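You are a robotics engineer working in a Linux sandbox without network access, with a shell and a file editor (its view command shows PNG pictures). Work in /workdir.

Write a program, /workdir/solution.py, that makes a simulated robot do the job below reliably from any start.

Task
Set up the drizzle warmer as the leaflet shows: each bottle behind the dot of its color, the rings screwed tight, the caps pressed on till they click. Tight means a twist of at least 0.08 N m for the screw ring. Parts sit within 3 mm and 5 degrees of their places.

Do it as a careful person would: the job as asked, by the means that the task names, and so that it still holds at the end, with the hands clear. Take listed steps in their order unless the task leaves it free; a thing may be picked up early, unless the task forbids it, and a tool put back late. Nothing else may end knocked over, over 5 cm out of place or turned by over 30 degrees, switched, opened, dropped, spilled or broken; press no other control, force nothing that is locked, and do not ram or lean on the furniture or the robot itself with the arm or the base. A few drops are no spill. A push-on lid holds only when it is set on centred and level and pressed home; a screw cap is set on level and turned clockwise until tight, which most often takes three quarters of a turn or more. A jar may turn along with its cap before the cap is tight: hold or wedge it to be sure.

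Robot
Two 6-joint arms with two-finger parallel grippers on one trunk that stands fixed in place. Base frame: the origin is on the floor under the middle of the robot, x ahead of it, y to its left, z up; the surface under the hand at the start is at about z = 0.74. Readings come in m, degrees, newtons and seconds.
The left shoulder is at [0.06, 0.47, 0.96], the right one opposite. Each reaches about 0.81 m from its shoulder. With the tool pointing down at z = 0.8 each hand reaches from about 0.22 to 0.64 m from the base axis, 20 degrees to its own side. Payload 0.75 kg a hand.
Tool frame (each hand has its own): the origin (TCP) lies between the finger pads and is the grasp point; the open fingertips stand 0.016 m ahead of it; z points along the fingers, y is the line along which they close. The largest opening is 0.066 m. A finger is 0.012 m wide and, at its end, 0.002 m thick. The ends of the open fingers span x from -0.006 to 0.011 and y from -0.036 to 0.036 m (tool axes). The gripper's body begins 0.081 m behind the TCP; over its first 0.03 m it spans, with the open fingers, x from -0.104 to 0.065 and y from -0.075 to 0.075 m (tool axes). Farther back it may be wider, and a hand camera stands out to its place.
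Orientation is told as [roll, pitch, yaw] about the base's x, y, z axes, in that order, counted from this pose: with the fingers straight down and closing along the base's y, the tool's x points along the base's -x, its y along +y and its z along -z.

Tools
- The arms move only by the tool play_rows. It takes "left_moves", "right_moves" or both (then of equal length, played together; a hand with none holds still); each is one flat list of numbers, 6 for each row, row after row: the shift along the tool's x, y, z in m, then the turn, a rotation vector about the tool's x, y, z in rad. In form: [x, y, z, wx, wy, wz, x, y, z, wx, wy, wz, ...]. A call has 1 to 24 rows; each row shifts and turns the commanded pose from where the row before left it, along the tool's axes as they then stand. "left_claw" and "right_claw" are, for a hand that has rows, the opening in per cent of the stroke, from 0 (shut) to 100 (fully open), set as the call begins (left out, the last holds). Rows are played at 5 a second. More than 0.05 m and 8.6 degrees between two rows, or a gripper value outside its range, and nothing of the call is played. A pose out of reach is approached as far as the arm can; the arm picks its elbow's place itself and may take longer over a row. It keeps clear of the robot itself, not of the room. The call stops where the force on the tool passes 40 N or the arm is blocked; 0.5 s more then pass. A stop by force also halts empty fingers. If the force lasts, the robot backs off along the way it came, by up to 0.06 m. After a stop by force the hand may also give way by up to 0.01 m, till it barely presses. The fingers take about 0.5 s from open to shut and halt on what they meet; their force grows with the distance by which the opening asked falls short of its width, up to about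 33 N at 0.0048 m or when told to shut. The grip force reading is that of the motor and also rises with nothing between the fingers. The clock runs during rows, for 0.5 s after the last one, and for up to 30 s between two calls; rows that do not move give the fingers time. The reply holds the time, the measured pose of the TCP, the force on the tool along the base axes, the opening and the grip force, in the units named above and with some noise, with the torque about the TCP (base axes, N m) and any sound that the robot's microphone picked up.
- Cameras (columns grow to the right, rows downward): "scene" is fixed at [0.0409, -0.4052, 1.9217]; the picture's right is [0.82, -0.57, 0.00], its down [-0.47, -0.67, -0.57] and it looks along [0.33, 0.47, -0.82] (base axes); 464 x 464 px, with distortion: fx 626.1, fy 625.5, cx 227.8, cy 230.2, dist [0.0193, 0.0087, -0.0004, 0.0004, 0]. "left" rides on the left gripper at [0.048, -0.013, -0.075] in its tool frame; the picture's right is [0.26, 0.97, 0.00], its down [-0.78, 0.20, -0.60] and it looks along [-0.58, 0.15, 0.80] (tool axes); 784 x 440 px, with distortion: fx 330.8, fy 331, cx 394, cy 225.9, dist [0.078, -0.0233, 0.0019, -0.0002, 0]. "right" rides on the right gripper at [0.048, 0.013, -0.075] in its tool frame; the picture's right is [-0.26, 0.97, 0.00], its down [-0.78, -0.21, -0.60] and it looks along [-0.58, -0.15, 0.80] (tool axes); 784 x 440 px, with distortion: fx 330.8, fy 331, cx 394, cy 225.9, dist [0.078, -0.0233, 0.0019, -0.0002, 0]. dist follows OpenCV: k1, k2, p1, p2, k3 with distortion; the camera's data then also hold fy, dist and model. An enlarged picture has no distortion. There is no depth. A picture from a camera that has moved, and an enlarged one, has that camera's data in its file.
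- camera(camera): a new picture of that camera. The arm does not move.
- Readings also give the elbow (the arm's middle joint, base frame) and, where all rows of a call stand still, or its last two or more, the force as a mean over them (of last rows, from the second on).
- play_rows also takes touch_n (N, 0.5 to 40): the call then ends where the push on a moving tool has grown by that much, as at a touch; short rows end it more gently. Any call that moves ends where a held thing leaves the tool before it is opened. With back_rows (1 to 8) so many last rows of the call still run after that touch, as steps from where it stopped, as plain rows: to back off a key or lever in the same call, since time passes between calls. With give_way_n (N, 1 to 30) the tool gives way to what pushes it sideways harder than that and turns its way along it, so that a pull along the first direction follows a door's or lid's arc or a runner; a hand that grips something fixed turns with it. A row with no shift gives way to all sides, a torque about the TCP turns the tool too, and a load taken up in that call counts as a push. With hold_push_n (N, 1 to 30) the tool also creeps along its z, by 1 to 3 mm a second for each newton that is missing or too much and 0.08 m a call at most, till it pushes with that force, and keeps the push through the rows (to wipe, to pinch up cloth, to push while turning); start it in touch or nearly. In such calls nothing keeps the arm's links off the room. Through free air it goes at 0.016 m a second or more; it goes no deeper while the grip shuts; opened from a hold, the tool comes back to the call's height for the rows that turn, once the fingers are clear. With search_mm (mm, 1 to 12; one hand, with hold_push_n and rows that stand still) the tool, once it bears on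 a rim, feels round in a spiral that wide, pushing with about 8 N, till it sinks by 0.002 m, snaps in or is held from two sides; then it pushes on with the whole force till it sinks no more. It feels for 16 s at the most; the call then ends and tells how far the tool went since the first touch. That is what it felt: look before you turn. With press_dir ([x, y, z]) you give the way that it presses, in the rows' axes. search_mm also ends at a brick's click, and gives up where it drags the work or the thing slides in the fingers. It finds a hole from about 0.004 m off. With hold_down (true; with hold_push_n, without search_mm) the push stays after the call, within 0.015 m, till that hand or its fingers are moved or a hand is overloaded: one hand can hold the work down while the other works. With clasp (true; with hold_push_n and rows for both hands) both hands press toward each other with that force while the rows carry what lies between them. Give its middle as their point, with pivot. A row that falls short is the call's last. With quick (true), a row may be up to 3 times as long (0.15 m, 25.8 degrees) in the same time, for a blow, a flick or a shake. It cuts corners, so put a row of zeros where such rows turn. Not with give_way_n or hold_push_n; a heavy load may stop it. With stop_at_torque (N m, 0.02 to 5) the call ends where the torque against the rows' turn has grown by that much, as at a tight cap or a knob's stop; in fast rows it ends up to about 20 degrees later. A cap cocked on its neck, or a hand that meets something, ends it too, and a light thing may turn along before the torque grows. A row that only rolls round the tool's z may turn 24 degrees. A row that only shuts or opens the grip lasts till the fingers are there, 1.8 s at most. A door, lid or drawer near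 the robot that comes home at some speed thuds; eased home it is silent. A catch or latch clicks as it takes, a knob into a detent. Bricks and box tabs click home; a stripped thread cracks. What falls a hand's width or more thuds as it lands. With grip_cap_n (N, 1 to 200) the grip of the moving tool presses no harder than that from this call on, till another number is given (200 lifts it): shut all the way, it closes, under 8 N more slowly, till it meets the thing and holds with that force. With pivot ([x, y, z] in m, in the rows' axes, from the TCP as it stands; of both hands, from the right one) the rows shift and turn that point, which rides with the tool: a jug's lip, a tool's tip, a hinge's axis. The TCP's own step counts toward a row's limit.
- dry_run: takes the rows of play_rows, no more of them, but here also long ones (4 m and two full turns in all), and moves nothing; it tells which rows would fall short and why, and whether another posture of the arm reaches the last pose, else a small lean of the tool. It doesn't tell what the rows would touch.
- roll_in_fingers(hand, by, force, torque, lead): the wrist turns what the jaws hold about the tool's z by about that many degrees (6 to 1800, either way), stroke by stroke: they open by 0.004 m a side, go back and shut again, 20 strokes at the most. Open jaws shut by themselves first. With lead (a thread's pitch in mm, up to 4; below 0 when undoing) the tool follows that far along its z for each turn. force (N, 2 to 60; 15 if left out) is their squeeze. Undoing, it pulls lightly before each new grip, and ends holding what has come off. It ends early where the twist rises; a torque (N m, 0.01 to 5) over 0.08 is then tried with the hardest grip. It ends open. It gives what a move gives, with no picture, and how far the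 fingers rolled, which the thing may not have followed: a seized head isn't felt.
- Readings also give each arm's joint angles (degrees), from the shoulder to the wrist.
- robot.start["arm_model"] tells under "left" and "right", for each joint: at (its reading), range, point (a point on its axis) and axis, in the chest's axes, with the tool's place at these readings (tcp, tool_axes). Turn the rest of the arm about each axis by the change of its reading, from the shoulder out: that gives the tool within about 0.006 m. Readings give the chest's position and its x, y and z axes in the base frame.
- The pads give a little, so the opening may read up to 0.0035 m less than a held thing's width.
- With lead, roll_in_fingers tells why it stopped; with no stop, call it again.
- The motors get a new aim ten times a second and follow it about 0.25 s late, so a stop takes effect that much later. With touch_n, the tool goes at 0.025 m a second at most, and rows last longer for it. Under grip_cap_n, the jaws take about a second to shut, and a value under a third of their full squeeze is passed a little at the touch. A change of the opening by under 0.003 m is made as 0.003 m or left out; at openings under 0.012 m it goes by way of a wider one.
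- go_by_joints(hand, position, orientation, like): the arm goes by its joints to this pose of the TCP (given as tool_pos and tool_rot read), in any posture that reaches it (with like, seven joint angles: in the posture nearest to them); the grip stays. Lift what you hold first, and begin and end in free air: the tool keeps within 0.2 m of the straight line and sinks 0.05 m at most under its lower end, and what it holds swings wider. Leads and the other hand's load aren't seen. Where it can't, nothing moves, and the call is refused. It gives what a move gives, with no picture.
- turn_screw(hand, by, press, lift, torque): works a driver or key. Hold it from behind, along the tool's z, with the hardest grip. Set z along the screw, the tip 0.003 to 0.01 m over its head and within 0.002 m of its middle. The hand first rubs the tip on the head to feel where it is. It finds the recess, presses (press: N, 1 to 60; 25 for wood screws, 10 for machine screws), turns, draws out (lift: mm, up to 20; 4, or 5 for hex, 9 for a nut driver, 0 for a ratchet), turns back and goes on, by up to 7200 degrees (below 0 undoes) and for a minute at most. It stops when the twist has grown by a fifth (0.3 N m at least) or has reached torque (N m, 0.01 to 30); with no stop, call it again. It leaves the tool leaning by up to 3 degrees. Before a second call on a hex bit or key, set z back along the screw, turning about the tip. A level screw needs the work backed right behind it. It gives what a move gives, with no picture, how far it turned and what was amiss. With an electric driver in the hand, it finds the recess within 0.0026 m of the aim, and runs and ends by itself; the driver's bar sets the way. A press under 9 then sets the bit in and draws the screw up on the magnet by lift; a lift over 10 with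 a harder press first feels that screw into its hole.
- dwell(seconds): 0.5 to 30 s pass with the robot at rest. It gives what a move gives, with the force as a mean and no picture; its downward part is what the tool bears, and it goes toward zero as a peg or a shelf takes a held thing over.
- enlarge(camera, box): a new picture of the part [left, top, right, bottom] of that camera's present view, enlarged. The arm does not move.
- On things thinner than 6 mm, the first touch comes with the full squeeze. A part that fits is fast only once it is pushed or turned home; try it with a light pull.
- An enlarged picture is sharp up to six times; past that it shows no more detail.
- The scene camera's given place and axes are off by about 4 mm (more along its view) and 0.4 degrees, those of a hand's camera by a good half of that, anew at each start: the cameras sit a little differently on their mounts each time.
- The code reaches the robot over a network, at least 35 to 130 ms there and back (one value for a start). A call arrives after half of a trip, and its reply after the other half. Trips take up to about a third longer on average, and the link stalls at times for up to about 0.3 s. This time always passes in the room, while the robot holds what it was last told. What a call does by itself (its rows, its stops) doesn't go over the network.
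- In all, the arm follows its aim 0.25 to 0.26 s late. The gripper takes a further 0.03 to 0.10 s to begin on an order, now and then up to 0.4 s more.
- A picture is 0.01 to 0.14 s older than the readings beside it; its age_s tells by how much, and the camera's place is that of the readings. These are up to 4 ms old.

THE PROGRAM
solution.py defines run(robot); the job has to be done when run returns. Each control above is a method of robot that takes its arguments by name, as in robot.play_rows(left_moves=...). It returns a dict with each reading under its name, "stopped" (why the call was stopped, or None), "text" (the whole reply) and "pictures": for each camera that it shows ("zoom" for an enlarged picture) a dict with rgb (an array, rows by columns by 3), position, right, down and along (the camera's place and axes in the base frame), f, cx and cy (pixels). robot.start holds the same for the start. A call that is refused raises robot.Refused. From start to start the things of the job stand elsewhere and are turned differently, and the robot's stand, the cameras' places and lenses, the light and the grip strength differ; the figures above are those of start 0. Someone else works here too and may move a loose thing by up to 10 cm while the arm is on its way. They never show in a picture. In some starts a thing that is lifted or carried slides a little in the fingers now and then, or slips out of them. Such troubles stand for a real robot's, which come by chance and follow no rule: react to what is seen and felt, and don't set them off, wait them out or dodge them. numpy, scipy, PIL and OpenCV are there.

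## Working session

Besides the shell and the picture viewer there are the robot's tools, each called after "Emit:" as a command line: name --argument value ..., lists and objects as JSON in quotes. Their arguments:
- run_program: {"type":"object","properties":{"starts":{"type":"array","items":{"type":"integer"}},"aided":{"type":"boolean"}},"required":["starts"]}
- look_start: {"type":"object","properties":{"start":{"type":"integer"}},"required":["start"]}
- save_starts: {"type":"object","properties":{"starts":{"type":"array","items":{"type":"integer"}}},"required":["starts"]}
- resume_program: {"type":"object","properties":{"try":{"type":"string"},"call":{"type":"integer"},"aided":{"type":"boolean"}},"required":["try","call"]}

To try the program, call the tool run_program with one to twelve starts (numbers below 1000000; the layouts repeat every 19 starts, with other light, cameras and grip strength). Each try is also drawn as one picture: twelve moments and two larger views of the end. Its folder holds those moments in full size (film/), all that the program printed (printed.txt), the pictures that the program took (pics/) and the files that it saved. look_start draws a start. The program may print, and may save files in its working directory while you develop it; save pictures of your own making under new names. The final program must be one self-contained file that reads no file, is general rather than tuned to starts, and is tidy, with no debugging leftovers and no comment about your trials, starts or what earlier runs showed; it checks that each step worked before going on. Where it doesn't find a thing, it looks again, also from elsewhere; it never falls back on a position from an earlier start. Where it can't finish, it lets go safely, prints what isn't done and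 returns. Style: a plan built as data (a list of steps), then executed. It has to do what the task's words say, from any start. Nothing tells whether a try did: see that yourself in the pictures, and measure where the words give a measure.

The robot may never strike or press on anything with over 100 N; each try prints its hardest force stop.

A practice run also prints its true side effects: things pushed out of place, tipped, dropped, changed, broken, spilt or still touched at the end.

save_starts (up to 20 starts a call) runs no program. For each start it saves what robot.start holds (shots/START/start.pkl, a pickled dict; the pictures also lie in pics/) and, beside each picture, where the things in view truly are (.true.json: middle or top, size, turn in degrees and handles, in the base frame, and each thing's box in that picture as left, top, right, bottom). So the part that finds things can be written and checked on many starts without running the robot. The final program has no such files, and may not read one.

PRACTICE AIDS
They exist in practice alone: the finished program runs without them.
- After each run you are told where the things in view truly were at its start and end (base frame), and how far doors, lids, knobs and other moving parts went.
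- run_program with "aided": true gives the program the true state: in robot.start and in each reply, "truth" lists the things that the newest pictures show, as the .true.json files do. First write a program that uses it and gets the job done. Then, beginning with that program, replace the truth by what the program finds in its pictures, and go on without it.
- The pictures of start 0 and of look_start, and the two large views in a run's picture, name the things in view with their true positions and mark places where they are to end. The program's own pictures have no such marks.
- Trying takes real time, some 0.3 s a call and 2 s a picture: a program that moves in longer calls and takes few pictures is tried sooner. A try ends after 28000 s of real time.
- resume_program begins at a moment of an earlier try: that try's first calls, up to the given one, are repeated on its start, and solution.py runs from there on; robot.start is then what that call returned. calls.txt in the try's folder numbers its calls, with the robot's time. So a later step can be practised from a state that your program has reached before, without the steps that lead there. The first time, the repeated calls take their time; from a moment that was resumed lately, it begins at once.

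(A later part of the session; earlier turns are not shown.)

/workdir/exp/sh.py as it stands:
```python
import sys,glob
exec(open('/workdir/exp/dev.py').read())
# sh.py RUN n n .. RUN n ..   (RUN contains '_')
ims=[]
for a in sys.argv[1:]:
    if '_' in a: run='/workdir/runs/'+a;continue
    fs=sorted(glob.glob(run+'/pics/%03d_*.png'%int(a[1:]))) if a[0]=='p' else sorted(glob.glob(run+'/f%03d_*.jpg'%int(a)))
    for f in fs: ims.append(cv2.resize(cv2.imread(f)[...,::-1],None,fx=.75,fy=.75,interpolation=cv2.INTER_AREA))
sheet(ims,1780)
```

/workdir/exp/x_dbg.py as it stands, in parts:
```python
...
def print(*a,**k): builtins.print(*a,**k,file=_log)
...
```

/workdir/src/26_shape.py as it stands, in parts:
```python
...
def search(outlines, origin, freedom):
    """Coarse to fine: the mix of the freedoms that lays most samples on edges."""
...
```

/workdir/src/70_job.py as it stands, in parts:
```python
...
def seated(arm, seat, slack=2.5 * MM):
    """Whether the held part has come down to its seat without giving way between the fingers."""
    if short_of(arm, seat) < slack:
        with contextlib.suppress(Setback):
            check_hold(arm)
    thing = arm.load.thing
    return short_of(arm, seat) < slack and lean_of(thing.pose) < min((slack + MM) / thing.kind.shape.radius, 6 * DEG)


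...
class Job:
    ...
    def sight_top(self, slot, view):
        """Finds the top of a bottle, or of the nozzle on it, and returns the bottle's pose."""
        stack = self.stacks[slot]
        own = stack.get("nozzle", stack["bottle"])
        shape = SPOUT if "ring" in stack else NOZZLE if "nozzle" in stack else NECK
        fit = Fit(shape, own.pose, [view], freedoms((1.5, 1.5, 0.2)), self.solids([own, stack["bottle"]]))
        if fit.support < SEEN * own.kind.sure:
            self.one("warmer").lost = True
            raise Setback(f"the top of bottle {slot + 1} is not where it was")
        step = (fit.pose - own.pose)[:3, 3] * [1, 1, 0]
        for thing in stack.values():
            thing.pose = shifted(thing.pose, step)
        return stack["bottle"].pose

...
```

Emit:
run_program --starts '[585,572,588,570,399,400,402,403,405,407,412,413]' --aided true

```text
start 585: the program ran to its end; ended at 1379 s after 1076 calls; force stops 0; side effects: none; picture: runs/083_start585/film.png
truly, at the start (base frame, m): drizzle warmer middle [0.62, 0.199, 0.765], turned -80.0 degrees; warmer liner middle [0.477, 0.127, 0.763], turned -80.0 degrees; warmer cover middle [0.386, 0.117, 0.746], turned -90.0 degrees; pink candy bottle middle [0.494, 0.369, 0.795], turned -79.0 degrees; piping nozzle middle [0.572, -0.194, 0.756], turned 138.0 degrees; white candy bottle middle [0.342, 0.339, 0.795], turned -23.0 degrees; piping nozzle middle [0.586, -0.04, 0.756], turned -52.0 degrees; chocolate bottle middle [0.494, 0.519, 0.795], turned -119.0 degrees; piping nozzle middle [0.394, -0.032, 0.756], turned 96.0 degrees; blue candy bottle middle [0.36, 0.478, 0.795], turned -52.0 degrees; piping nozzle middle [0.363, -0.21, 0.756], turned 8.0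 degrees; candy thermometer middle [0.688, 0.469, 0.749], turned 65.0 degrees; screw ring middle [0.371, -0.1, 0.747], turned -68.0 degrees; tip cap middle [0.456, -0.112, 0.749], turned -89.0 degrees; screw ring middle [0.455, -0.059, 0.747], turned -97.0 degrees; tip cap middle [0.498, -0.208, 0.749], turned -101.0 degrees
truly, at the end (base frame, m): drizzle warmer middle [0.62, 0.199, 0.765], turned -81.0 degrees; warmer liner middle [0.633, 0.2, 0.779], turned -81.0 degrees; warmer cover middle [0.634, 0.201, 0.8], turned -81.0 degrees; pink candy bottle middle [0.62, 0.283, 0.815], turned -81.0 degrees; piping nozzle middle [0.572, -0.194, 0.756], turned 138.0 degrees; white candy bottle middle [0.629, 0.229, 0.815], turned 9.0 degrees; piping nozzle middle [0.586, -0.04, 0.756], turned -52.0 degrees; chocolate bottle middle [0.638, 0.172, 0.815], turned -81.0 degrees; piping nozzle middle [0.629, 0.229, 0.878], turned 119.0 degrees; blue candy bottle middle [0.647, 0.117, 0.815], turned -171.0 degrees; piping nozzle middle [0.363, -0.21, 0.756], turned 8.0 degrees; candy thermometer middle [0.688, 0.469, 0.749], turned 65.0 degrees; screw ring middle [0.629, 0.229, 0.86], turned -60.0 degrees; tip cap middle [0.456, -0.112, 0.749], turned -89.0 degrees; screw ring middle [0.455, -0.059, 0.747], turned -97.0 degrees; tip cap middle [0.629, 0.229, 0.896], turned -51.0 degrees
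The warmer is set up.

start 572: the program ran to its end; ended at 855 s after 618 calls; force stops 0; side effects: none; picture: runs/083_start572/film.png
truly, at the start (base frame, m): drizzle warmer middle [0.611, 0.173, 0.765], turned -103.0 degrees; warmer liner middle [0.474, 0.207, 0.763], turned -93.0 degrees; warmer cover middle [0.361, 0.216, 0.746], turned -84.0 degrees; pink candy bottle middle [0.512, 0.404, 0.795], turned -82.0 degrees; piping nozzle middle [0.544, -0.175, 0.756], turned 97.0 degrees; white candy bottle middle [0.416, 0.409, 0.795], turned -77.0 degrees; piping nozzle middle [0.329, -0.038, 0.756], turned 142.0 degrees; chocolate bottle middle [0.457, 0.471, 0.795], turned -85.0 degrees; piping nozzle middle [0.443, 0.052, 0.756], turned -176.0 degrees; blue candy bottle middle [0.338, 0.392, 0.795], turned -88.0 degrees; piping nozzle middle [0.652, -0.077, 0.756], turned -81.0 degrees; candy thermometer middle [0.43, 0.535, 0.749], turned -72.0 degrees; screw ring middle [0.357, 0.022, 0.747], turned -79.0 degrees; tip cap middle [0.486, -0.209, 0.749], turned -74.0 degrees; screw ring middle [0.414, -0.035, 0.747], turned -79.0 degrees; tip cap middle [0.448, -0.17, 0.749], turned -90.0 degrees
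truly, at the end (base frame, m): drizzle warmer middle [0.611, 0.174, 0.765], turned -103.0 degrees; warmer liner middle [0.625, 0.171, 0.779], turned -103.0 degrees; warmer cover middle [0.625, 0.171, 0.8], turned -103.0 degrees; pink candy bottle middle [0.566, 0.376, 0.758], turned -109.0 degrees; white candy bottle middle [0.632, 0.197, 0.815], turned 75.0 degrees; chocolate bottle middle [0.619, 0.144, 0.815], turned -102.0 degrees; piping nozzle middle [0.443, 0.052, 0.756], turned -176.0 degrees; blue candy bottle middle [0.606, 0.089, 0.815], turned -13.0 degrees; piping nozzle middle [0.652, -0.077, 0.756], turned -81.0 degrees; candy thermometer middle [0.43, 0.535, 0.749], turned -72.0 degrees; tip cap middle [0.448, -0.17, 0.749], turned -90.0 degrees; screw ring middle [0.573, -0.077, 0.747], turned 126.0 degrees; tip cap middle [0.624, -0.035, 0.749], turned -116.0 degrees; medium fountain tier middle [0.395, -0.435, 0.753], turned -90.0 degrees; large fountain tier middle [0.41, -0.3, 0.753], turned -90.0 degrees; yellow snack cup middle [0.385, -0.695, 0.759], turned -90.0 degrees
Not done: bottle behind dot 1; nozzle onto bottle 3; ring screwed tight on bottle 3; cap pressed onto bottle 3

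start 588: the program ran to its end; ended at 1071 s after 852 calls; force stops 0; side effects: none; picture: runs/083_start588/film.png
truly, at the start (base frame, m): drizzle warmer middle [0.524, 0.22, 0.765], turned -94.0 degrees; warmer liner middle [0.403, 0.234, 0.763], turned -92.0 degrees; warmer cover middle [0.308, 0.229, 0.746], turned -88.0 degrees; pink candy bottle middle [0.447, 0.409, 0.795], turned 87.0 degrees; piping nozzle middle [0.372, 0.023, 0.756], turned -7.0 degrees; white candy bottle middle [0.377, 0.419, 0.795], turned -94.0 degrees; piping nozzle middle [0.589, -0.051, 0.756], turned -97.0 degrees; chocolate bottle middle [0.437, 0.485, 0.795], turned -98.0 degrees; piping nozzle middle [0.341, -0.153, 0.756], turned -136.0 degrees; blue candy bottle middle [0.39, 0.567, 0.795], turned -112.0 degrees; piping nozzle middle [0.43, 0.017, 0.756], turned -31.0 degrees; candy thermometer middle [0.299, 0.434, 0.749], turned -168.0 degrees; screw ring middle [0.318, 0.001, 0.747], turned -91.0 degrees; tip cap middle [0.324, -0.067, 0.749], turned -118.0 degrees; screw ring middle [0.416, -0.041, 0.747], turned -82.0 degrees; tip cap middle [0.514, -0.132, 0.749], turned -88.0 degrees
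truly, at the end (base frame, m): drizzle warmer middle [0.523, 0.22, 0.765], turned -94.0 degrees; warmer liner middle [0.536, 0.22, 0.779], turned -94.0 degrees; warmer cover middle [0.537, 0.22, 0.8], turned -94.0 degrees; pink candy bottle middle [0.542, 0.304, 0.815], turned 86.0 degrees; piping nozzle middle [0.538, 0.248, 0.878], turned 21.0 degrees; white candy bottle middle [0.539, 0.248, 0.815], turned -94.0 degrees; piping nozzle middle [0.589, -0.051, 0.756], turned -97.0 degrees; chocolate bottle middle [0.534, 0.192, 0.815], turned -96.0 degrees; piping nozzle middle [0.341, -0.153, 0.756], turned -136.0 degrees; blue candy bottle middle [0.53, 0.137, 0.815], turned 174.0 degrees; piping nozzle middle [0.43, 0.017, 0.756], turned -31.0 degrees; candy thermometer middle [0.299, 0.434, 0.749], turned -168.0 degrees; screw ring middle [0.539, 0.248, 0.86], turned -81.0 degrees; tip cap middle [0.538, 0.248, 0.896], turned -84.0 degrees; screw ring middle [0.416, -0.041, 0.747], turned -82.0 degrees; tip cap middle [0.514, -0.132, 0.749], turned -88.0 degrees
The warmer is set up.

start 570: the program ran to its end; ended at 1406 s after 946 calls; force stops 1, the hardest at 40 N; side effects: none; picture: runs/083_start570/film.png
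truly, at the start (base frame, m): drizzle warmer middle [0.533, 0.28, 0.765], turned -90.0 degrees; warmer liner middle [0.406, 0.298, 0.763], turned 91.0 degrees; warmer cover middle [0.308, 0.291, 0.746], turned -91.0 degrees; pink candy bottle middle [0.397, 0.503, 0.795], turned -53.0 degrees; piping nozzle middle [0.581, -0.103, 0.756], turned -163.0 degrees; white candy bottle middle [0.336, 0.449, 0.795], turned 175.0 degrees; piping nozzle middle [0.366, -0.089, 0.756], turned -1.0 degrees; chocolate bottle middle [0.438, 0.562, 0.795], turned -93.0 degrees; piping nozzle middle [0.634, 0.34, 0.756], turned 118.0 degrees; blue candy bottle middle [0.306, 0.578, 0.795], turned -100.0 degrees; piping nozzle middle [0.311, 0.139, 0.756], turned 145.0 degrees; candy thermometer middle [0.43, 0.65, 0.749], turned 52.0 degrees; screw ring middle [0.393, 0.077, 0.747], turned -114.0 degrees; tip cap middle [0.414, -0.004, 0.749], turned -55.0 degrees; screw ring middle [0.389, 0.142, 0.747], turned -68.0 degrees; tip cap middle [0.295, -0.022, 0.749], turned -92.0 degrees
truly, at the end (base frame, m): drizzle warmer middle [0.533, 0.28, 0.765], turned -90.0 degrees; warmer liner middle [0.547, 0.28, 0.779], turned 90.0 degrees; warmer cover middle [0.548, 0.279, 0.8], turned -90.0 degrees; pink candy bottle middle [0.329, -0.053, 0.758], turned -30.0 degrees; piping nozzle middle [0.581, -0.103, 0.756], turned -163.0 degrees; white candy bottle middle [0.547, 0.308, 0.815], turned -180.0 degrees; piping nozzle middle [0.366, -0.089, 0.756], turned -1.0 degrees; chocolate bottle middle [0.547, 0.252, 0.815], turned -89.0 degrees; blue candy bottle middle [0.547, 0.196, 0.815], turned 180.0 degrees; piping nozzle middle [0.311, 0.139, 0.756], turned 145.0 degrees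; candy thermometer middle [0.43, 0.65, 0.749], turned 52.0 degrees; screw ring middle [0.395, 0.08, 0.747], turned -118.0 degrees; tip cap middle [0.441, -0.011, 0.747], turned -119.0 degrees; screw ring middle [0.389, 0.142, 0.747], turned -68.0 degrees; tip cap middle [0.277, -0.085, 0.749], turned 165.0 degrees; screw ring middle [0.602, 0.088, 0.747], turned -69.0 degrees
Not done: bottle behind dot 1; nozzle onto bottle 2; ring screwed tight on bottle 2; cap pressed onto bottle 2

start 399: the program ran to its end; ended at 1431 s after 1099 calls; force stops 1, the hardest at 40 N; side effects: none; picture: runs/083_start399/film.png
truly, at the start (base frame, m): drizzle warmer middle [0.534, 0.28, 0.765], turned -90.0 degrees; warmer liner middle [0.406, 0.298, 0.763], turned 91.0 degrees; warmer cover middle [0.308, 0.291, 0.746], turned -91.0 degrees; pink candy bottle middle [0.397, 0.502, 0.795], turned -53.0 degrees; piping nozzle middle [0.581, -0.103, 0.756], turned -163.0 degrees; white candy bottle middle [0.336, 0.449, 0.795], turned 175.0 degrees; piping nozzle middle [0.366, -0.089, 0.756], turned -1.0 degrees; chocolate bottle middle [0.438, 0.562, 0.795], turned -93.0 degrees; piping nozzle middle [0.635, 0.34, 0.756], turned 118.0 degrees; blue candy bottle middle [0.306, 0.578, 0.795], turned -100.0 degrees; piping nozzle middle [0.311, 0.139, 0.756], turned 145.0 degrees; candy thermometer middle [0.43, 0.65, 0.749], turned 52.0 degrees; screw ring middle [0.393, 0.077, 0.747], turned -114.0 degrees; tip cap middle [0.414, -0.004, 0.749], turned -55.0 degrees; screw ring middle [0.389, 0.142, 0.747], turned -68.0 degrees; tip cap middle [0.295, -0.022, 0.749], turned -92.0 degrees
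truly, at the end (base frame, m): drizzle warmer middle [0.533, 0.28, 0.765], turned -90.0 degrees; warmer liner middle [0.547, 0.281, 0.779], turned 90.0 degrees; warmer cover middle [0.547, 0.281, 0.8], turned -90.0 degrees; pink candy bottle middle [0.547, 0.365, 0.815], turned -90.0 degrees; piping nozzle middle [0.581, -0.103, 0.756], turned -163.0 degrees; white candy bottle middle [0.547, 0.309, 0.815], turned -180.0 degrees; piping nozzle middle [0.366, -0.089, 0.756], turned -1.0 degrees; chocolate bottle middle [0.547, 0.253, 0.815], turned 180.0 degrees; piping nozzle middle [0.635, 0.34, 0.756], turned 118.0 degrees; blue candy bottle middle [0.547, 0.197, 0.815], turned -90.0 degrees; piping nozzle middle [0.546, 0.253, 0.878], turned -180.0 degrees; candy thermometer middle [0.43, 0.65, 0.749], turned 52.0 degrees; screw ring middle [0.393, 0.077, 0.747], turned -114.0 degrees; tip cap middle [0.414, -0.004, 0.749], turned -55.0 degrees; screw ring middle [0.547, 0.253, 0.86], turned -65.0 degrees; tip cap middle [0.546, 0.253, 0.896], turned -42.0 degrees
The warmer is set up.

start 400: the program ran to its end; ended at 1720 s after 1223 calls; force stops 1, the hardest at 40 N; side effects: none; picture: runs/083_start400/film.png
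truly, at the start (base frame, m): drizzle warmer middle [0.51, 0.149, 0.765], turned -88.0 degrees; warmer liner middle [0.372, 0.159, 0.763], turned -96.0 degrees; warmer cover middle [0.271, 0.209, 0.746], turned -96.0 degrees; pink candy bottle middle [0.472, 0.351, 0.795], turned -108.0 degrees; piping nozzle middle [0.468, -0.203, 0.756], turned 176.0 degrees; white candy bottle middle [0.34, 0.375, 0.795], turned -75.0 degrees; piping nozzle middle [0.383, -0.192, 0.756], turned 160.0 degrees; chocolate bottle middle [0.422, 0.469, 0.795], turned -71.0 degrees; piping nozzle middle [0.231, -0.075, 0.756], turned -128.0 degrees; blue candy bottle middle [0.246, 0.475, 0.795], turned -81.0 degrees; piping nozzle middle [0.392, -0.02, 0.756], turned -103.0 degrees; candy thermometer middle [0.396, 0.54, 0.749], turned -129.0 degrees; screw ring middle [0.3, -0.038, 0.747], turned -67.0 degrees; tip cap middle [0.35, -0.051, 0.749], turned -113.0 degrees; screw ring middle [0.272, 0.026, 0.747], turned 178.0 degrees; tip cap middle [0.382, -0.086, 0.749], turned -82.0 degrees
truly, at the end (base frame, m): drizzle warmer middle [0.509, 0.15, 0.765], turned -88.0 degrees; warmer liner middle [0.522, 0.151, 0.779], turned -88.0 degrees; warmer cover middle [0.523, 0.151, 0.8], turned -88.0 degrees; pink candy bottle middle [0.52, 0.235, 0.815], turned -88.0 degrees; piping nozzle middle [0.468, -0.203, 0.756], turned 176.0 degrees; white candy bottle middle [0.522, 0.179, 0.815], turned -89.0 degrees; piping nozzle middle [0.383, -0.192, 0.756], turned 160.0 degrees; chocolate bottle middle [0.523, 0.123, 0.815], turned -88.0 degrees; piping nozzle middle [0.231, -0.075, 0.756], turned -128.0 degrees; blue candy bottle middle [0.526, 0.068, 0.815], turned -88.0 degrees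; piping nozzle middle [0.527, 0.068, 0.878], turned -88.0 degrees; candy thermometer middle [0.396, 0.54, 0.749], turned -129.0 degrees; screw ring middle [0.526, 0.068, 0.86], turned -61.0 degrees; tip cap middle [0.527, 0.068, 0.896], turned -115.0 degrees; screw ring middle [0.272, 0.026, 0.747], turned 178.0 degrees; tip cap middle [0.382, -0.086, 0.749], turned -82.0 degrees
The warmer is set up.

start 402: the program ran to its end; ended at 1340 s after 973 calls; force stops 0; side effects: none; picture: runs/083_start402/film.png
truly, at the start (base frame, m): drizzle warmer middle [0.504, 0.161, 0.765], turned -87.0 degrees; warmer liner middle [0.34, 0.18, 0.763], turned -90.0 degrees; warmer cover middle [0.258, 0.206, 0.746], turned -89.0 degrees; pink candy bottle middle [0.363, 0.337, 0.795], turned -97.0 degrees; piping nozzle middle [0.623, -0.107, 0.756], turned -135.0 degrees; white candy bottle middle [0.369, 0.402, 0.795], turned -102.0 degrees; piping nozzle middle [0.556, -0.162, 0.756], turned 92.0 degrees; chocolate bottle middle [0.265, 0.396, 0.795], turned -123.0 degrees; piping nozzle middle [0.263, -0.194, 0.756], turned 126.0 degrees; blue candy bottle middle [0.288, 0.514, 0.795], turned -74.0 degrees; piping nozzle middle [0.308, 0.019, 0.756], turned -26.0 degrees; candy thermometer middle [0.498, 0.51, 0.749], turned 142.0 degrees; screw ring middle [0.266, -0.106, 0.747], turned -88.0 degrees; tip cap middle [0.36, -0.108, 0.749], turned -81.0 degrees; screw ring middle [0.315, -0.045, 0.747], turned -79.0 degrees; tip cap middle [0.461, -0.049, 0.749], turned -82.0 degrees
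truly, at the end (base frame, m): drizzle warmer middle [0.504, 0.161, 0.765], turned -87.0 degrees; warmer liner middle [0.518, 0.163, 0.779], turned -87.0 degrees; warmer cover middle [0.517, 0.162, 0.8], turned 93.0 degrees; pink candy bottle middle [0.513, 0.246, 0.815], turned -87.0 degrees; piping nozzle middle [0.623, -0.107, 0.756], turned -135.0 degrees; white candy bottle middle [0.516, 0.191, 0.815], turned -88.0 degrees; piping nozzle middle [0.556, -0.162, 0.756], turned 92.0 degrees; chocolate bottle middle [0.519, 0.135, 0.815], turned -177.0 degrees; piping nozzle middle [0.263, -0.194, 0.756], turned 126.0 degrees; blue candy bottle middle [0.521, 0.078, 0.815], turned 3.0 degrees; piping nozzle middle [0.521, 0.078, 0.878], turned 21.0 degrees; candy thermometer middle [0.498, 0.51, 0.749], turned 142.0 degrees; screw ring middle [0.266, -0.106, 0.747], turned -88.0 degrees; tip cap middle [0.521, 0.078, 0.896], turned -47.0 degrees; screw ring middle [0.521, 0.078, 0.86], turned -86.0 degrees; tip cap middle [0.461, -0.049, 0.749], turned -82.0 degrees
The warmer is set up.

start 403: the program ran to its end; ended at 1662 s after 1208 calls; force stops 0; side effects: none; picture: runs/083_start403/film.png
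truly, at the start (base frame, m): drizzle warmer middle [0.513, 0.25, 0.765], turned -78.0 degrees; warmer liner middle [0.362, 0.186, 0.763], turned 96.0 degrees; warmer cover middle [0.279, 0.254, 0.746], turned -89.0 degrees; pink candy bottle middle [0.384, 0.441, 0.795], turned -68.0 degrees; piping nozzle middle [0.494, 0.019, 0.756], turned 176.0 degrees; white candy bottle middle [0.32, 0.439, 0.795], turned -69.0 degrees; piping nozzle middle [0.588, -0.019, 0.756], turned 173.0 degrees; chocolate bottle middle [0.46, 0.575, 0.795], turned -88.0 degrees; piping nozzle middle [0.316, 0.037, 0.756], turned -47.0 degrees; blue candy bottle middle [0.407, 0.516, 0.795], turned -87.0 degrees; piping nozzle middle [0.238, 0.038, 0.756], turned 89.0 degrees; candy thermometer middle [0.53, 0.552, 0.749], turned 168.0 degrees; screw ring middle [0.258, -0.054, 0.747], turned -83.0 degrees; tip cap middle [0.297, -0.115, 0.749], turned -54.0 degrees; screw ring middle [0.338, -0.047, 0.747], turned 27.0 degrees; tip cap middle [0.366, 0.038, 0.747], turned 119.0 degrees
truly, at the end (base frame, m): drizzle warmer middle [0.513, 0.251, 0.765], turned -78.0 degrees; warmer liner middle [0.527, 0.254, 0.779], turned 102.0 degrees; warmer cover middle [0.526, 0.254, 0.8], turned -79.0 degrees; pink candy bottle middle [0.51, 0.336, 0.815], turned -79.0 degrees; piping nozzle middle [0.494, 0.019, 0.756], turned 176.0 degrees; white candy bottle middle [0.521, 0.281, 0.815], turned -78.0 degrees; piping nozzle middle [0.588, -0.019, 0.756], turned 173.0 degrees; chocolate bottle middle [0.532, 0.226, 0.815], turned -168.0 degrees; piping nozzle middle [0.542, 0.171, 0.878], turned -11.0 degrees; blue candy bottle middle [0.543, 0.172, 0.815], turned 103.0 degrees; piping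 nozzle middle [0.238, 0.038, 0.756], turned 89.0 degrees; candy thermometer middle [0.534, 0.551, 0.749], turned 169.0 degrees; screw ring middle [0.258, -0.054, 0.747], turned -83.0 degrees; tip cap middle [0.297, -0.115, 0.749], turned -54.0 degrees; screw ring middle [0.543, 0.172, 0.86], turned 29.0 degrees; tip cap middle [0.366, 0.038, 0.747], turned 119.0 degrees
The warmer is set up.

start 405: the program ran to its end; ended at 1184 s after 948 calls; force stops 0; side effects: none; picture: runs/083_start405/film.png
truly, at the start (base frame, m): drizzle warmer middle [0.521, 0.226, 0.765], turned -93.0 degrees; warmer liner middle [0.415, 0.23, 0.763], turned -90.0 degrees; warmer cover middle [0.319, 0.217, 0.746], turned -92.0 degrees; pink candy bottle middle [0.337, 0.404, 0.795], turned -102.0 degrees; piping nozzle middle [0.449, 0.026, 0.756], turned 151.0 degrees; white candy bottle middle [0.336, 0.462, 0.795], turned 14.0 degrees; piping nozzle middle [0.461, -0.154, 0.756], turned 93.0 degrees; chocolate bottle middle [0.428, 0.475, 0.795], turned -98.0 degrees; piping nozzle middle [0.364, -0.151, 0.756], turned -75.0 degrees; blue candy bottle middle [0.397, 0.595, 0.795], turned -112.0 degrees; piping nozzle middle [0.637, 0.192, 0.756], turned -171.0 degrees; candy thermometer middle [0.555, 0.583, 0.749], turned 98.0 degrees; screw ring middle [0.326, 0.053, 0.747], turned -78.0 degrees; tip cap middle [0.354, -0.081, 0.749], turned -89.0 degrees; screw ring middle [0.388, 0.042, 0.747], turned -95.0 degrees; tip cap middle [0.38, -0.041, 0.749], turned -93.0 degrees
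truly, at the end (base frame, m): drizzle warmer middle [0.521, 0.227, 0.765], turned -93.0 degrees; warmer liner middle [0.534, 0.227, 0.779], turned -93.0 degrees; warmer cover middle [0.534, 0.227, 0.8], turned -93.0 degrees; pink candy bottle middle [0.538, 0.311, 0.815], turned -93.0 degrees; piping nozzle middle [0.449, 0.026, 0.756], turned 151.0 degrees; white candy bottle middle [0.535, 0.255, 0.815], turned -3.0 degrees; piping nozzle middle [0.461, -0.154, 0.756], turned 93.0 degrees; chocolate bottle middle [0.533, 0.199, 0.815], turned -92.0 degrees; piping nozzle middle [0.364, -0.151, 0.756], turned -75.0 degrees; blue candy bottle middle [0.529, 0.143, 0.815], turned -3.0 degrees; piping nozzle middle [0.534, 0.198, 0.878], turned -29.0 degrees; screw ring middle [0.533, 0.199, 0.86], turned -76.0 degrees; tip cap middle [0.354, -0.081, 0.749], turned -89.0 degrees; screw ring middle [0.388, 0.042, 0.747], turned -95.0 degrees; tip cap middle [0.534, 0.198, 0.896], turned -71.0 degrees; screw ring middle [0.431, -0.041, 0.747], turned -81.0 degrees
The warmer is set up.

start 407: the program ran to its end; ended at 1895 s after 1408 calls; force stops 0; side effects: none; picture: runs/083_start407/film.png
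truly, at the start (base frame, m): drizzle warmer middle [0.508, 0.318, 0.765], turned -95.0 degrees; warmer liner middle [0.375, 0.33, 0.763], turned -85.0 degrees; warmer cover middle [0.264, 0.279, 0.746], turned -89.0 degrees; pink candy bottle middle [0.377, 0.487, 0.795], turned -80.0 degrees; piping nozzle middle [0.557, -0.104, 0.756], turned 69.0 degrees; white candy bottle middle [0.266, 0.456, 0.795], turned -109.0 degrees; piping nozzle middle [0.224, -0.003, 0.756], turned 29.0 degrees; chocolate bottle middle [0.487, 0.594, 0.795], turned -85.0 degrees; piping nozzle middle [0.479, 0.099, 0.756], turned -25.0 degrees; blue candy bottle middle [0.383, 0.63, 0.795], turned -111.0 degrees; piping nozzle middle [0.291, -0.1, 0.756], turned 84.0 degrees; candy thermometer middle [0.276, 0.62, 0.749], turned 122.0 degrees; screw ring middle [0.387, 0.075, 0.747], turned -87.0 degrees; tip cap middle [0.312, -0.032, 0.749], turned -53.0 degrees; screw ring middle [0.29, 0.028, 0.747], turned -95.0 degrees; tip cap middle [0.247, 0.065, 0.749], turned -120.0 degrees
truly, at the end (base frame, m): drizzle warmer middle [0.507, 0.318, 0.765], turned -95.0 degrees; warmer liner middle [0.521, 0.316, 0.779], turned -96.0 degrees; warmer cover middle [0.521, 0.317, 0.8], turned -95.0 degrees; pink candy bottle middle [0.529, 0.4, 0.815], turned -8.0 degrees; piping nozzle middle [0.557, -0.104, 0.756], turned 69.0 degrees; white candy bottle middle [0.523, 0.345, 0.815], turned -96.0 degrees; piping nozzle middle [0.224, -0.003, 0.756], turned 29.0 degrees; chocolate bottle middle [0.518, 0.288, 0.815], turned -95.0 degrees; piping nozzle middle [0.523, 0.345, 0.878], turned 0.0 degrees; blue candy bottle middle [0.513, 0.233, 0.815], turned 174.0 degrees; piping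 nozzle middle [0.291, -0.1, 0.756], turned 84.0 degrees; candy thermometer middle [0.276, 0.62, 0.749], turned 122.0 degrees; screw ring middle [0.387, 0.075, 0.747], turned -87.0 degrees; tip cap middle [0.523, 0.345, 0.896], turned 4.0 degrees; screw ring middle [0.523, 0.345, 0.86], turned -80.0 degrees; tip cap middle [0.247, 0.065, 0.749], turned -120.0 degrees
The warmer is set up.

start 412: the program ran to its end; ended at 1434 s after 1118 calls; force stops 0; side effects: none; picture: runs/083_start412/film.png
truly, at the start (base frame, m): drizzle warmer middle [0.569, 0.2, 0.765], turned -92.0 degrees; warmer liner middle [0.465, 0.18, 0.763], turned -90.0 degrees; warmer cover middle [0.384, 0.17, 0.746], turned -92.0 degrees; pink candy bottle middle [0.462, 0.403, 0.795], turned 103.0 degrees; piping nozzle middle [0.391, -0.042, 0.756], turned 44.0 degrees; white candy bottle middle [0.415, 0.343, 0.795], turned -92.0 degrees; piping nozzle middle [0.469, -0.205, 0.756], turned 65.0 degrees; chocolate bottle middle [0.578, 0.501, 0.795], turned -114.0 degrees; piping nozzle middle [0.372, -0.213, 0.756], turned -7.0 degrees; blue candy bottle middle [0.349, 0.392, 0.795], turned -53.0 degrees; piping nozzle middle [0.686, 0.148, 0.756], turned -72.0 degrees; candy thermometer middle [0.676, 0.449, 0.749], turned 91.0 degrees; screw ring middle [0.508, 0.011, 0.747], turned -79.0 degrees; tip cap middle [0.468, -0.112, 0.749], turned -125.0 degrees; screw ring middle [0.411, -0.1, 0.747], turned -85.0 degrees; tip cap middle [0.449, -0.145, 0.749], turned -97.0 degrees
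truly, at the end (base frame, m): drizzle warmer middle [0.569, 0.201, 0.765], turned -92.0 degrees; warmer liner middle [0.582, 0.199, 0.779], turned -92.0 degrees; warmer cover middle [0.582, 0.2, 0.8], turned 88.0 degrees; pink candy bottle middle [0.586, 0.283, 0.815], turned 88.0 degrees; piping nozzle middle [0.579, 0.115, 0.878], turned 60.0 degrees; white candy bottle middle [0.583, 0.227, 0.815], turned 177.0 degrees; piping nozzle middle [0.469, -0.205, 0.756], turned 65.0 degrees; chocolate bottle middle [0.581, 0.172, 0.815], turned 179.0 degrees; piping nozzle middle [0.372, -0.213, 0.756], turned -7.0 degrees; blue candy bottle middle [0.579, 0.115, 0.815], turned 178.0 degrees; piping nozzle middle [0.342, -0.111, 0.756], turned -86.0 degrees; candy thermometer middle [0.676, 0.449, 0.749], turned 91.0 degrees; screw ring middle [0.508, 0.011, 0.747], turned -79.0 degrees; tip cap middle [0.468, -0.112, 0.749], turned -125.0 degrees; screw ring middle [0.579, 0.115, 0.86], turned -81.0 degrees; tip cap middle [0.579, 0.115, 0.896], turned -61.0 degrees
The warmer is set up.

start 413: the program ran to its end; ended at 1447 s after 1081 calls; force stops 0; side effects: none; picture: runs/083_start413/film.png
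truly, at the start (base frame, m): drizzle warmer middle [0.471, 0.181, 0.765], turned -92.0 degrees; warmer liner middle [0.365, 0.082, 0.763], turned -88.0 degrees; warmer cover middle [0.276, 0.181, 0.746], turned -82.0 degrees; pink candy bottle middle [0.378, 0.404, 0.795], turned -99.0 degrees; piping nozzle middle [0.589, -0.204, 0.756], turned 5.0 degrees; white candy bottle middle [0.281, 0.348, 0.795], turned -88.0 degrees; piping nozzle middle [0.301, -0.001, 0.756], turned -71.0 degrees; chocolate bottle middle [0.5, 0.515, 0.795], turned -103.0 degrees; piping nozzle middle [0.573, 0.106, 0.756], turned 102.0 degrees; blue candy bottle middle [0.295, 0.493, 0.795], turned -87.0 degrees; piping nozzle middle [0.599, 0.244, 0.756], turned 168.0 degrees; candy thermometer middle [0.582, 0.382, 0.749], turned -173.0 degrees; screw ring middle [0.271, -0.066, 0.747], turned -71.0 degrees; tip cap middle [0.265, -0.147, 0.749], turned -128.0 degrees; screw ring middle [0.352, -0.11, 0.747], turned -121.0 degrees; tip cap middle [0.298, -0.112, 0.747], turned 1.0 degrees
truly, at the end (base frame, m): drizzle warmer middle [0.471, 0.181, 0.765], turned -92.0 degrees; warmer liner middle [0.485, 0.181, 0.779], turned -92.0 degrees; warmer cover middle [0.484, 0.181, 0.8], turned -92.0 degrees; pink candy bottle middle [0.487, 0.265, 0.815], turned -92.0 degrees; piping nozzle middle [0.589, -0.204, 0.756], turned 5.0 degrees; white candy bottle middle [0.486, 0.209, 0.815], turned -92.0 degrees; piping nozzle middle [0.301, -0.001, 0.756], turned -71.0 degrees; chocolate bottle middle [0.483, 0.154, 0.815], turned -91.0 degrees; piping nozzle middle [0.483, 0.154, 0.878], turned -119.0 degrees; blue candy bottle middle [0.483, 0.097, 0.815], turned -1.0 degrees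; piping nozzle middle [0.599, 0.244, 0.756], turned 168.0 degrees; candy thermometer middle [0.582, 0.382, 0.749], turned -173.0 degrees; screw ring middle [0.483, 0.154, 0.86], turned 8.0 degrees; tip cap middle [0.483, 0.154, 0.896], turned -115.0 degrees; screw ring middle [0.352, -0.11, 0.747], turned -121.0 degrees; tip cap middle [0.298, -0.112, 0.747], turned 1.0 degrees
The warmer is set up.
```

```bash
cd /workdir; for f in runs/083_*; do echo "## ${f#runs/083_start}: $(grep -E '^(bottle|freeing|see|nozzle|ring|cap|cover|liner|Trace)' $f/log.txt | sed 's/bottle behind dot /b/; s/the bottle //; s/the fingers //' | cut -c1-90 | tr '\n' ';')"; done; echo; for f in runs/083_*; do echo "## ${f#runs/083_start}"; python - $f/log.txt <<'EOF'
import sys,re
L=[];S=[]
for l in open(sys.argv[1]):
    if 'sight_bottle' in l: S.append(re.search(r'sup (\S+)',l)[1])
    m=re.match(r'    bottle \d lean (\S+)',l)
    if m: L.append(m[1])
    if 'TILTS' in l: print('  ',' '.join(L),'| true',' '.join(str(t[1]) for t in eval(l.split('TILTS')[1])),'| sup',min(S));L=[];S=[]
    if 'ASKEW' in l: print('   askew')
EOF
done
```

```text
## 399: b2: slipped out of the fingers;b3: was let fall;b4: was let fall;b3: did not get down beside the bottle;
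## 400: liner into the well: the liner is not where it was;b3: was let fall;b4: was let fall;b3: is not where it was;b4: did not get down beside the bottle;b4: slipped out of the fingers;
## 402: b2: was let fall;b4: was let fall;
## 403: cover onto the liner: the cover slipped out of the fingers;b3: was let fall;b4: was let fall;b3: slipped out of the fingers;b4: is not where it was;b3: no way is open to bring a bottle to its place;
## 405: b2: was let fall;b4: was let fall;b2: slipped out of the fingers;
## 407: b1: was let fall;b2: was let fall;b3: bottle 3 does not go into its hole;b1: slipped out of the fingers;b3: is not where it was;
## 412: cover onto the liner: the cover slipped out of the fingers;b2: was let fall;b4: was let fall;b2: is not where it was;b2: slipped out of the fingers;
## 413: b3: was let fall;b4: was let fall;b3: is not where it was;
## 570: b1: was let fall;b3: was let fall;b1: did not get down beside the bottle;b3: did not close on the bottle;b1: the left arm does not get where it should;freeing the hands: the left arm does not get where it should;freeing the hands: the left arm does not get where it should;b1: slipped out of the fingers;b1: did not get down beside the bottle;b1: did not close on the bottle;
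## 572: b1: was let fall;b2: was let fall;b1: no way is open to bring a bottle to its place;b1: no way is open to bring a bottle to its place;b1: no way is open to bring a bottle to its place;b1: no way is open to bring a bottle to its place;b1: no way is open to bring a bottle to its place;
## 585: cover onto the liner: the cover slipped out of the fingers;b1: was let fall;b3: was let fall;
## 588: cover onto the liner: the cover is not where it was;b3: was let fall;b4: slid down between the fingers;

## 399
   askew
   0.1 0.2 0.4 0.1 | true 0 0 0 0 | sup 0.76
   askew
   0.1 0.4 0.3 0.1 | true 0 0 0 0 | sup 0.74
## 400
   askew
   0.2 0.1 0.2 0.6 | true 0 0 0 0 | sup 0.77
   askew
   0.2 0.2 0.3 0.3 | true 0 0 0 0 | sup 0.77
## 402
   askew
   0.1 0.7 0.9 0.8 | true 0 0 0 0 | sup 0.64
   askew
   0.2 0.3 0.3 0.3 | true 0 0 0 0 | sup 0.71
## 403
   askew
   0.3 0.3 0.2 0.3 | true 0 0 0 0 | sup 0.68
   askew
   0.2 0.2 0.1 0.5 | true 0 0 0 0 | sup 0.73
## 405
   askew
   0.1 0.1 0.6 0.1 | true 0 0 0 0 | sup 0.77
   askew
   0.2 0.4 0.3 0.3 | true 0 0 0 0 | sup 0.74
## 407
   askew
   0.5 0.3 0.1 0.5 | true 0 0 0 0 | sup 0.69
   askew
   0.5 0.2 0.2 0.5 | true 0 0 0 0 | sup 0.70
## 412
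   askew
   0.3 0.2 0.1 0.1 | true 0 0 0 0 | sup 0.69
   askew
   0.2 0.7 0.1 0.3 | true 0 0 0 0 | sup 0.74
## 413
   askew
   0.2 0.2 0.5 0.1 | true 0 0 0 0 | sup 0.67
   askew
   0.2 0.2 0.2 0.0 | true 0 0 0 0 | sup 0.66
## 570
## 572
## 585
   askew
   0.3 0.3 0.2 0.4 | true 0 0 0 0 | sup 0.74
   askew
   0.3 0.3 0.2 0.4 | true 0 0 0 0 | sup 0.77
## 588
   askew
   0.1 0.1 0.3 0.3 | true 0 0 0 0 | sup 0.69
   askew
   0.4 0.5 0.4 0.4 | true 0 0 0 0 | sup 0.69
```

```bash
cd /workdir && for f in runs/083_*; do python - $f/log.txt <<'EOF'
import sys,re
out=[];cur=None
for l in open(sys.argv[1]):
    if l.startswith('  take') or l.startswith('=='):
        if cur: out.append(cur)
        cur=None
        m=re.match(r'  take bottle (\w+) \[(.*)\] lean (\d+) pitch (\S+) .*cost (\S+) -> (.*) call (\d+)',l)
        if m and int(m[3])>5: cur='%s c%s %s lean%s p%s %s'%(m[1][0],m[7],','.join('%.0f'%float(x) for x in m[2].split()),m[3],m[4],'seat' if 'seat' in m[6] else 'hop')
    elif cur:
        m=re.match(r'    (took|opening) (\S+)',l)
        if m: cur+=' %s %s'%(m[1],m[2])
        m=re.search(r'check_hold bottle sup (\S+) sh \S+ d \[(.*)\] \[(.*)\]',l)
        if m: cur+=' h(%s,%.0f°)'%(m[1],sum(float(x)**2 for x in m[3].split())**.5)
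        if l.startswith('    !'): cur+=' !'+l.split()[1]+' '+' '.join(l.split()[3:8])
        if l.startswith('bottle'): out.append(cur+' XX'+l.split(':')[1].rstrip()[4:40]);cur=None
print('##',sys.argv[1][14:17]);print('\n'.join('  '+o for o in out))
EOF
done
```

```text
## 399
  l c479 339,523,758 lean90 p-60 hop took 34.3 h(0.54,2°) h(0.69,1°)
  l c564 407,566,758 lean90 p52 hop !582 stopped (left hand): the force opening 47.9 XX fingers did not get down beside the
  l c608 292,602,758 lean90 p52 hop took 22.1 h(0.57,5°) h(0.59,6°)
  l c698 410,557,758 lean90 p-90 hop took 21.9 h(0.74,3°)
  l c726 331,22,758 lean90 p-52 hop took 34.3 h(0.60,1°) h(0.60,1°)
## 400
  l c449 406,462,758 lean90 p-52 hop took 34.3 h(0.52,1°) h(0.51,1°) !484 heard: thud
  l c533 311,474,758 lean90 p52 hop !550 stopped (left hand): the force opening 35.9 XX fingers did not get down beside the
  l c575 334,184,758 lean90 p52 hop took 21.9 h(0.65,4°)
  l c711 313,474,758 lean90 p52 hop took 34.3 !726 stopped in row 6 (left XX bottle slipped out of the fingers
  l c769 311,476,758 lean90 p52 hop took 34.3 h(0.66,1°)
## 402
  l c466 378,472,758 lean90 p-52 hop took 34.3 h(0.51,2°) h(0.62,1°)
  l c555 310,469,758 lean90 p52 hop took 34.0 h(0.68,1°)
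## 403
  l c506 490,554,758 lean90 p-60 hop took 34.2 !524 stopped (left hand): the held XX bottle slipped out of the fingers
  l c651 404,460,758 lean90 p-60 hop opening 47.9 XX bottle is not where it was
  l c740 386,468,758 lean90 p-52 hop took 33.8 h(0.64,0°)
  l c824 411,402,758 lean90 p-52 hop took 21.6 h(0.65,0°)
## 405
  l c442 306,508,758 lean90 p-60 hop !455 stopped in row 3 (left opening 0.0 XX bottle slipped out of the fingers
  l c479 450,576,758 lean90 p-52 hop took 34.1 h(0.68,1°)
  l c577 306,508,758 lean90 p-60 hop took 34.1 h(0.72,1°)
## 407
  l c804 418,516,758 lean90 p-98 hop took 34.0 h(0.66,2°)
  l c831 340,102,758 lean90 p-45 hop took 34.0 h(0.64,1°)
  l c900 284,517,758 lean90 p52 hop took 34.0 h(0.66,3°)
## 412
  l c493 397,401,758 lean90 p-60 hop opening 47.7 XX bottle is not where it was
  l c522 345,430,758 lean90 p52 hop took 22.1 h(0.65,1°)
  l c621 416,390,758 lean90 p52 hop took 22.1 h(0.60,1°) h(0.62,1°)
## 413
  l c458 501,495,758 lean90 p-60 hop took 34.4 h(0.34,1°) h(0.41,22°) !496 heard: thud
  l c545 286,430,758 lean90 p90 hop took 34.2 h(0.74,2°)
  l c575 384,469,758 lean90 p52 hop took 21.8 h(0.59,0°) h(0.63,4°)
  l c671 308,299,758 lean90 p52 hop took 21.8 h(0.66,2°)
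## 570
  l c453 468,521,758 lean90 p52 hop opening 35.9 XX fingers did not get down beside the
  l c492 454,579,758 lean90 p52 hop opening 0.0 XX fingers did not close on the bottle
  l c534 436,518,758 lean90 p52 hop took 34.0 h(0.43,2°) h(0.47,1°) XX left arm does not get where it shou
  l c645 477,572,758 lean90 p52 hop took 34.3 h(0.62,1°)
  l c743 354,-14,758 lean90 p-52 hop took 34.0 !764 stopped in row 7 (left XX bottle slipped out of the fingers
  l c828 346,-19,758 lean90 p-52 hop opening 48.1 XX fingers did not get down beside the
  r c894 385,-20,758 lean90 p98 hop took 34.3 h(0.58,1°) h(0.74,1°)
  l c924 345,-26,758 lean90 p-52 hop opening 0.0 XX fingers did not close on the bottle
## 572
  l c455 446,358,758 lean90 p-52 hop took 34.0 h(0.54,2°) h(0.67,2°)
## 585
  l c491 523,397,758 lean90 p90 hop took 34.3 h(0.83,1°)
  l c522 375,366,758 lean90 p52 hop took 21.9 h(0.58,2°) h(0.59,1°)
  l c610 553,490,758 lean90 p90 hop took 34.3 h(0.67,1°)
  l c637 375,225,758 lean90 p-38 seat took 21.9 h(0.59,1°) h(0.66,2°)
## 588
  l c400 481,461,758 lean90 p98 hop took 34.0 h(0.66,1°)
  l c428 320,276,758 lean90 p52 hop took 21.7 h(0.55,2°) h(0.59,7°)
```

```bash
cd /workdir && s(){ echo "## $1 $2"; awk -v c="call $2\$" '$0~/^  take/ && $0~c {p=1} p{print; if($0~/^bottle/){exit}}' runs/083_start$1/log.txt | tr -s ' ' | cut -c1-130 | head -${3:-12}; }; s 399 564; s 400 533; s 405 442; s 400 711; s 403 506; s 570 453; s 570 492; s 570 534; s 570 743; s 570 828; s 570 924
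```

```text
## 399 564
 take bottle left [ 406.7 566.5 758.0] lean 90 pitch 52 cost 8.3 -> [ 340.0 18.8 740.0] call 564
 f35 take bottle sup 0.43 sh 1.00 d [ 1.6 3.9 -0.0] [ 0.0 -0.0 -0.4]
 ! 582 left stopped (left hand): the force on the tool passed its limit at 40 N (the readings are from
 drop miss [ -2.3 0.7 -21.3]
 settle left [ -2.3 0.7 -21.3]
 lower miss [ -2.8 0.6 -21.0] F [ 5.6 1.0 13.1]
 opening 47.9
bottle behind dot 3: the fingers did not get down beside the bottle
## 400 533
 take bottle left [ 311.4 473.6 758.0] lean 90 pitch 52 cost 9.8 -> [ 400.0 35.0 740.0] call 533
 f45 take bottle sup 0.79 sh 0.81 d [-0.2 -0.9 -0.3] [-0.0 -0.0 1.8]
 ! 550 left stopped (left hand): the force on the tool passed its limit at 40 N (the readings are from
 drop miss [ 1.3 -0.7 -4.0]
 settle left [ 1.3 -0.7 -4.0]
 lower miss [ 1.3 -0.6 -4.1] F [-8.5 1.3 6.5]
 opening 35.9
bottle behind dot 4: the fingers did not get down beside the bottle
## 405 442
 take bottle left [ 306.5 507.9 758.0] lean 90 pitch -60 cost 10.4 -> [ 320.0 258.8 740.0] call 442
 f30 take bottle sup 0.65 sh 0.51 d [-0.2 0.5 -0.5] [ 0.0 -0.0 1.2]
 ! 455 left stopped in row 3 (left hand): the held thing left the tool; the commanded pose is now the 
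 opening 0.0
bottle behind dot 2: the bottle slipped out of the fingers
## 400 711
 take bottle left [ 313.1 474.0 758.0] lean 90 pitch 52 cost 11.1 -> [ 340.0 15.0 740.0] call 711
 f59 take bottle sup 0.69 sh 1.00 d [-1.9 -1.3 -0.1] [-0.0 0.0 1.8]
 took 34.3 off [-0.1 0.0 0.1]
 ! 726 left stopped in row 6 (left hand): the held thing left the tool; the commanded pose is now the 
bottle behind dot 4: the bottle slipped out of the fingers
## 403 506
 take bottle left [ 490.0 553.6 758.1] lean 90 pitch -60 cost 11.9 -> [ 312.5 258.8 740.0] call 506
 f36 take bottle sup 0.48 sh 0.47 d [-0.8 -1.7 -0.1] [ 0.0 -0.0 2.4]
 took 34.2 off [-0.3 0.0 0.0]
 ! 524 left stopped (left hand): the held thing left the tool; the commanded pose is now the measured heard: thud
bottle behind dot 3: the bottle slipped out of the fingers
## 570 453
 take bottle left [ 467.9 520.8 757.9] lean 90 pitch 52 cost 13.1 -> [ 340.0 20.0 740.0] call 453
 REFUSED go_by_joints it found no way there; nothing moved
 f29 take bottle sup 0.79 sh 0.49 d [-1.1 -2.3 0.0] [ 0.0 -0.0 -0.3]
 drop miss [ -3.6 -0.8 -12.4]
 settle left [ -3.6 -0.8 -12.4]
 lower miss [ -5.0 -0.9 -11.9] F [-16.6 -1.6 26.0]
 opening 35.9
bottle behind dot 1: the fingers did not get down beside the bottle
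## 570 492
 take bottle left [ 454.1 578.7 757.9] lean 90 pitch 52 cost 8.7 -> [ 340.0 33.8 740.0] call 492
 f31 take bottle sup 0.56 sh 0.85 d [-3.9 1.7 -0.1] [ 0.0 0.0 0.1]
 opening 0.0
bottle behind dot 3: the fingers did not close on the bottle
## 570 534
 take bottle left [ 436.5 517.8 757.9] lean 90 pitch 52 cost 11.3 -> [ 338.8 52.5 740.0] call 534
 f33 take bottle sup 0.58 sh 1.00 d [ 0.4 1.6 -0.3] [-0.0 0.0 1.0]
 took 34.0 off [ 0.1 0.0 -0.7]
 f34 check_hold bottle sup 0.43 sh 0.82 d [ 3.0 0.4 0.2] [ 0.6 -1.6 -0.1]
 f35 check_hold bottle sup 0.47 sh 0.79 d [ 2.8 0.3 -0.5] [ 0.1 1.1 -0.4]
 drop miss [ -7.9 8.4 -27.2]
bottle behind dot 1: the left arm does not get where it should
## 570 743
 take bottle left [353.7 -14.1 757.7] lean 90 pitch -52 cost 8.1 -> [ 305.0 238.8 740.0] call 743
 f49 take bottle sup 0.76 sh 0.53 d [ 0.0 0.0 -0.1] [-0.0 -0.0 -0.1]
 took 34.0 off [ 1.2 0.0 -0.1]
 ! 764 left stopped in row 7 (left hand): the held thing left the tool; the commanded pose is now the 
bottle behind dot 1: the bottle slipped out of the fingers
## 570 828
 take bottle left [346.3 -19.1 757.9] lean 90 pitch -52 cost 8.1 -> [ 305.0 238.8 740.0] call 828
 f52 take bottle sup 0.77 sh 0.50 d [ 0.9 1.5 -0.4] [-0.0 -0.0 1.3]
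 settle left [ 1.2 -1.6 2.9]
 opening 48.1
bottle behind dot 1: the fingers did not get down beside the bottle
## 570 924
 take bottle left [345.0 -26.2 758.0] lean 90 pitch -52 cost 8.2 -> [ 330.0 296.2 740.0] call 924
 f56 take bottle sup 0.40 sh 1.00 d [-1.0 -0.4 -0.1] [-0.0 -0.0 0.1]
 opening 0.0
bottle behind dot 1: the fingers did not close on the bottle
```

```bash
cd /workdir && python exp/sh.py 083_start399 35 083_start400 45 59 083_start405 30 083_start403 36 083_start570 29 31 49 56 && grep -n -E "inspect|find |^bottle" runs/083_start570/log.txt | tr -s ' ' | cut -c1-130 | tail -22; grep -n -E "inspect|find |^bottle" runs/083_start399/log.txt | tr -s ' ' | cut -c1-130 | tail -12
```

```text
103: find bottle [(0.42, 90)]
105: find bottle []
106: inspect bottle [ 450.2 580.4 757.8] True [ 477.1 572.4 757.9] lean 90
113:bottle behind dot 1: the left arm does not get where it should
124: find bottle [(0.28, 90)]
125: find bottle []
126: inspect bottle [ 358.1 48.0 795.0] False [ 358.1 48.0 810.0] lean 3
127: find bottle [(0.67, 90), (0.39, 0), (0.25, 0)]
128: find bottle [(0.7, 90)]
129: inspect bottle [353.8 -13.8 757.7] True [353.7 -14.1 757.7] lean 90
153:bottle behind dot 1: the bottle slipped out of the fingers
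155: find bottle [(0.41, 90)]
157: find bottle []
158: find bottle [(0.43, 90)]
160: find bottle []
161: find bottle [(0.49, 90)]
162: inspect bottle [352.9 -14.7 795.0] True [346.3 -19.1 757.9] lean 90
167:bottle behind dot 1: the fingers did not get down beside the bottle
169: find bottle [(0.44, 90)]
170: find bottle [(0.47, 90)]
171: inspect bottle [347.3 -18.8 757.5] True [384.6 -19.6 758.1] lean 90
180:bottle behind dot 1: the fingers did not close on the bottle
69:bottle behind dot 3: the bottle was let fall
71: find bottle [(0.47, 90)]
72: find bottle [(0.41, 90)]
74: find bottle []
75: inspect bottle [ 412.6 550.2 795.0] True [ 406.7 566.5 758.0] lean 90
80:bottle behind dot 4: the bottle was let fall
82: find bottle [(0.51, 90)]
83: find bottle [(0.51, 90)]
84: inspect bottle [ 328.5 564.1 795.9] True [ 292.2 602.3 757.9] lean 90
112:bottle behind dot 3: the fingers did not get down beside the bottle
114: find bottle [(0.49, 90)]
115: inspect bottle [ 408.2 570.1 758.0] True [ 409.9 556.9 758.0] lean 90
```

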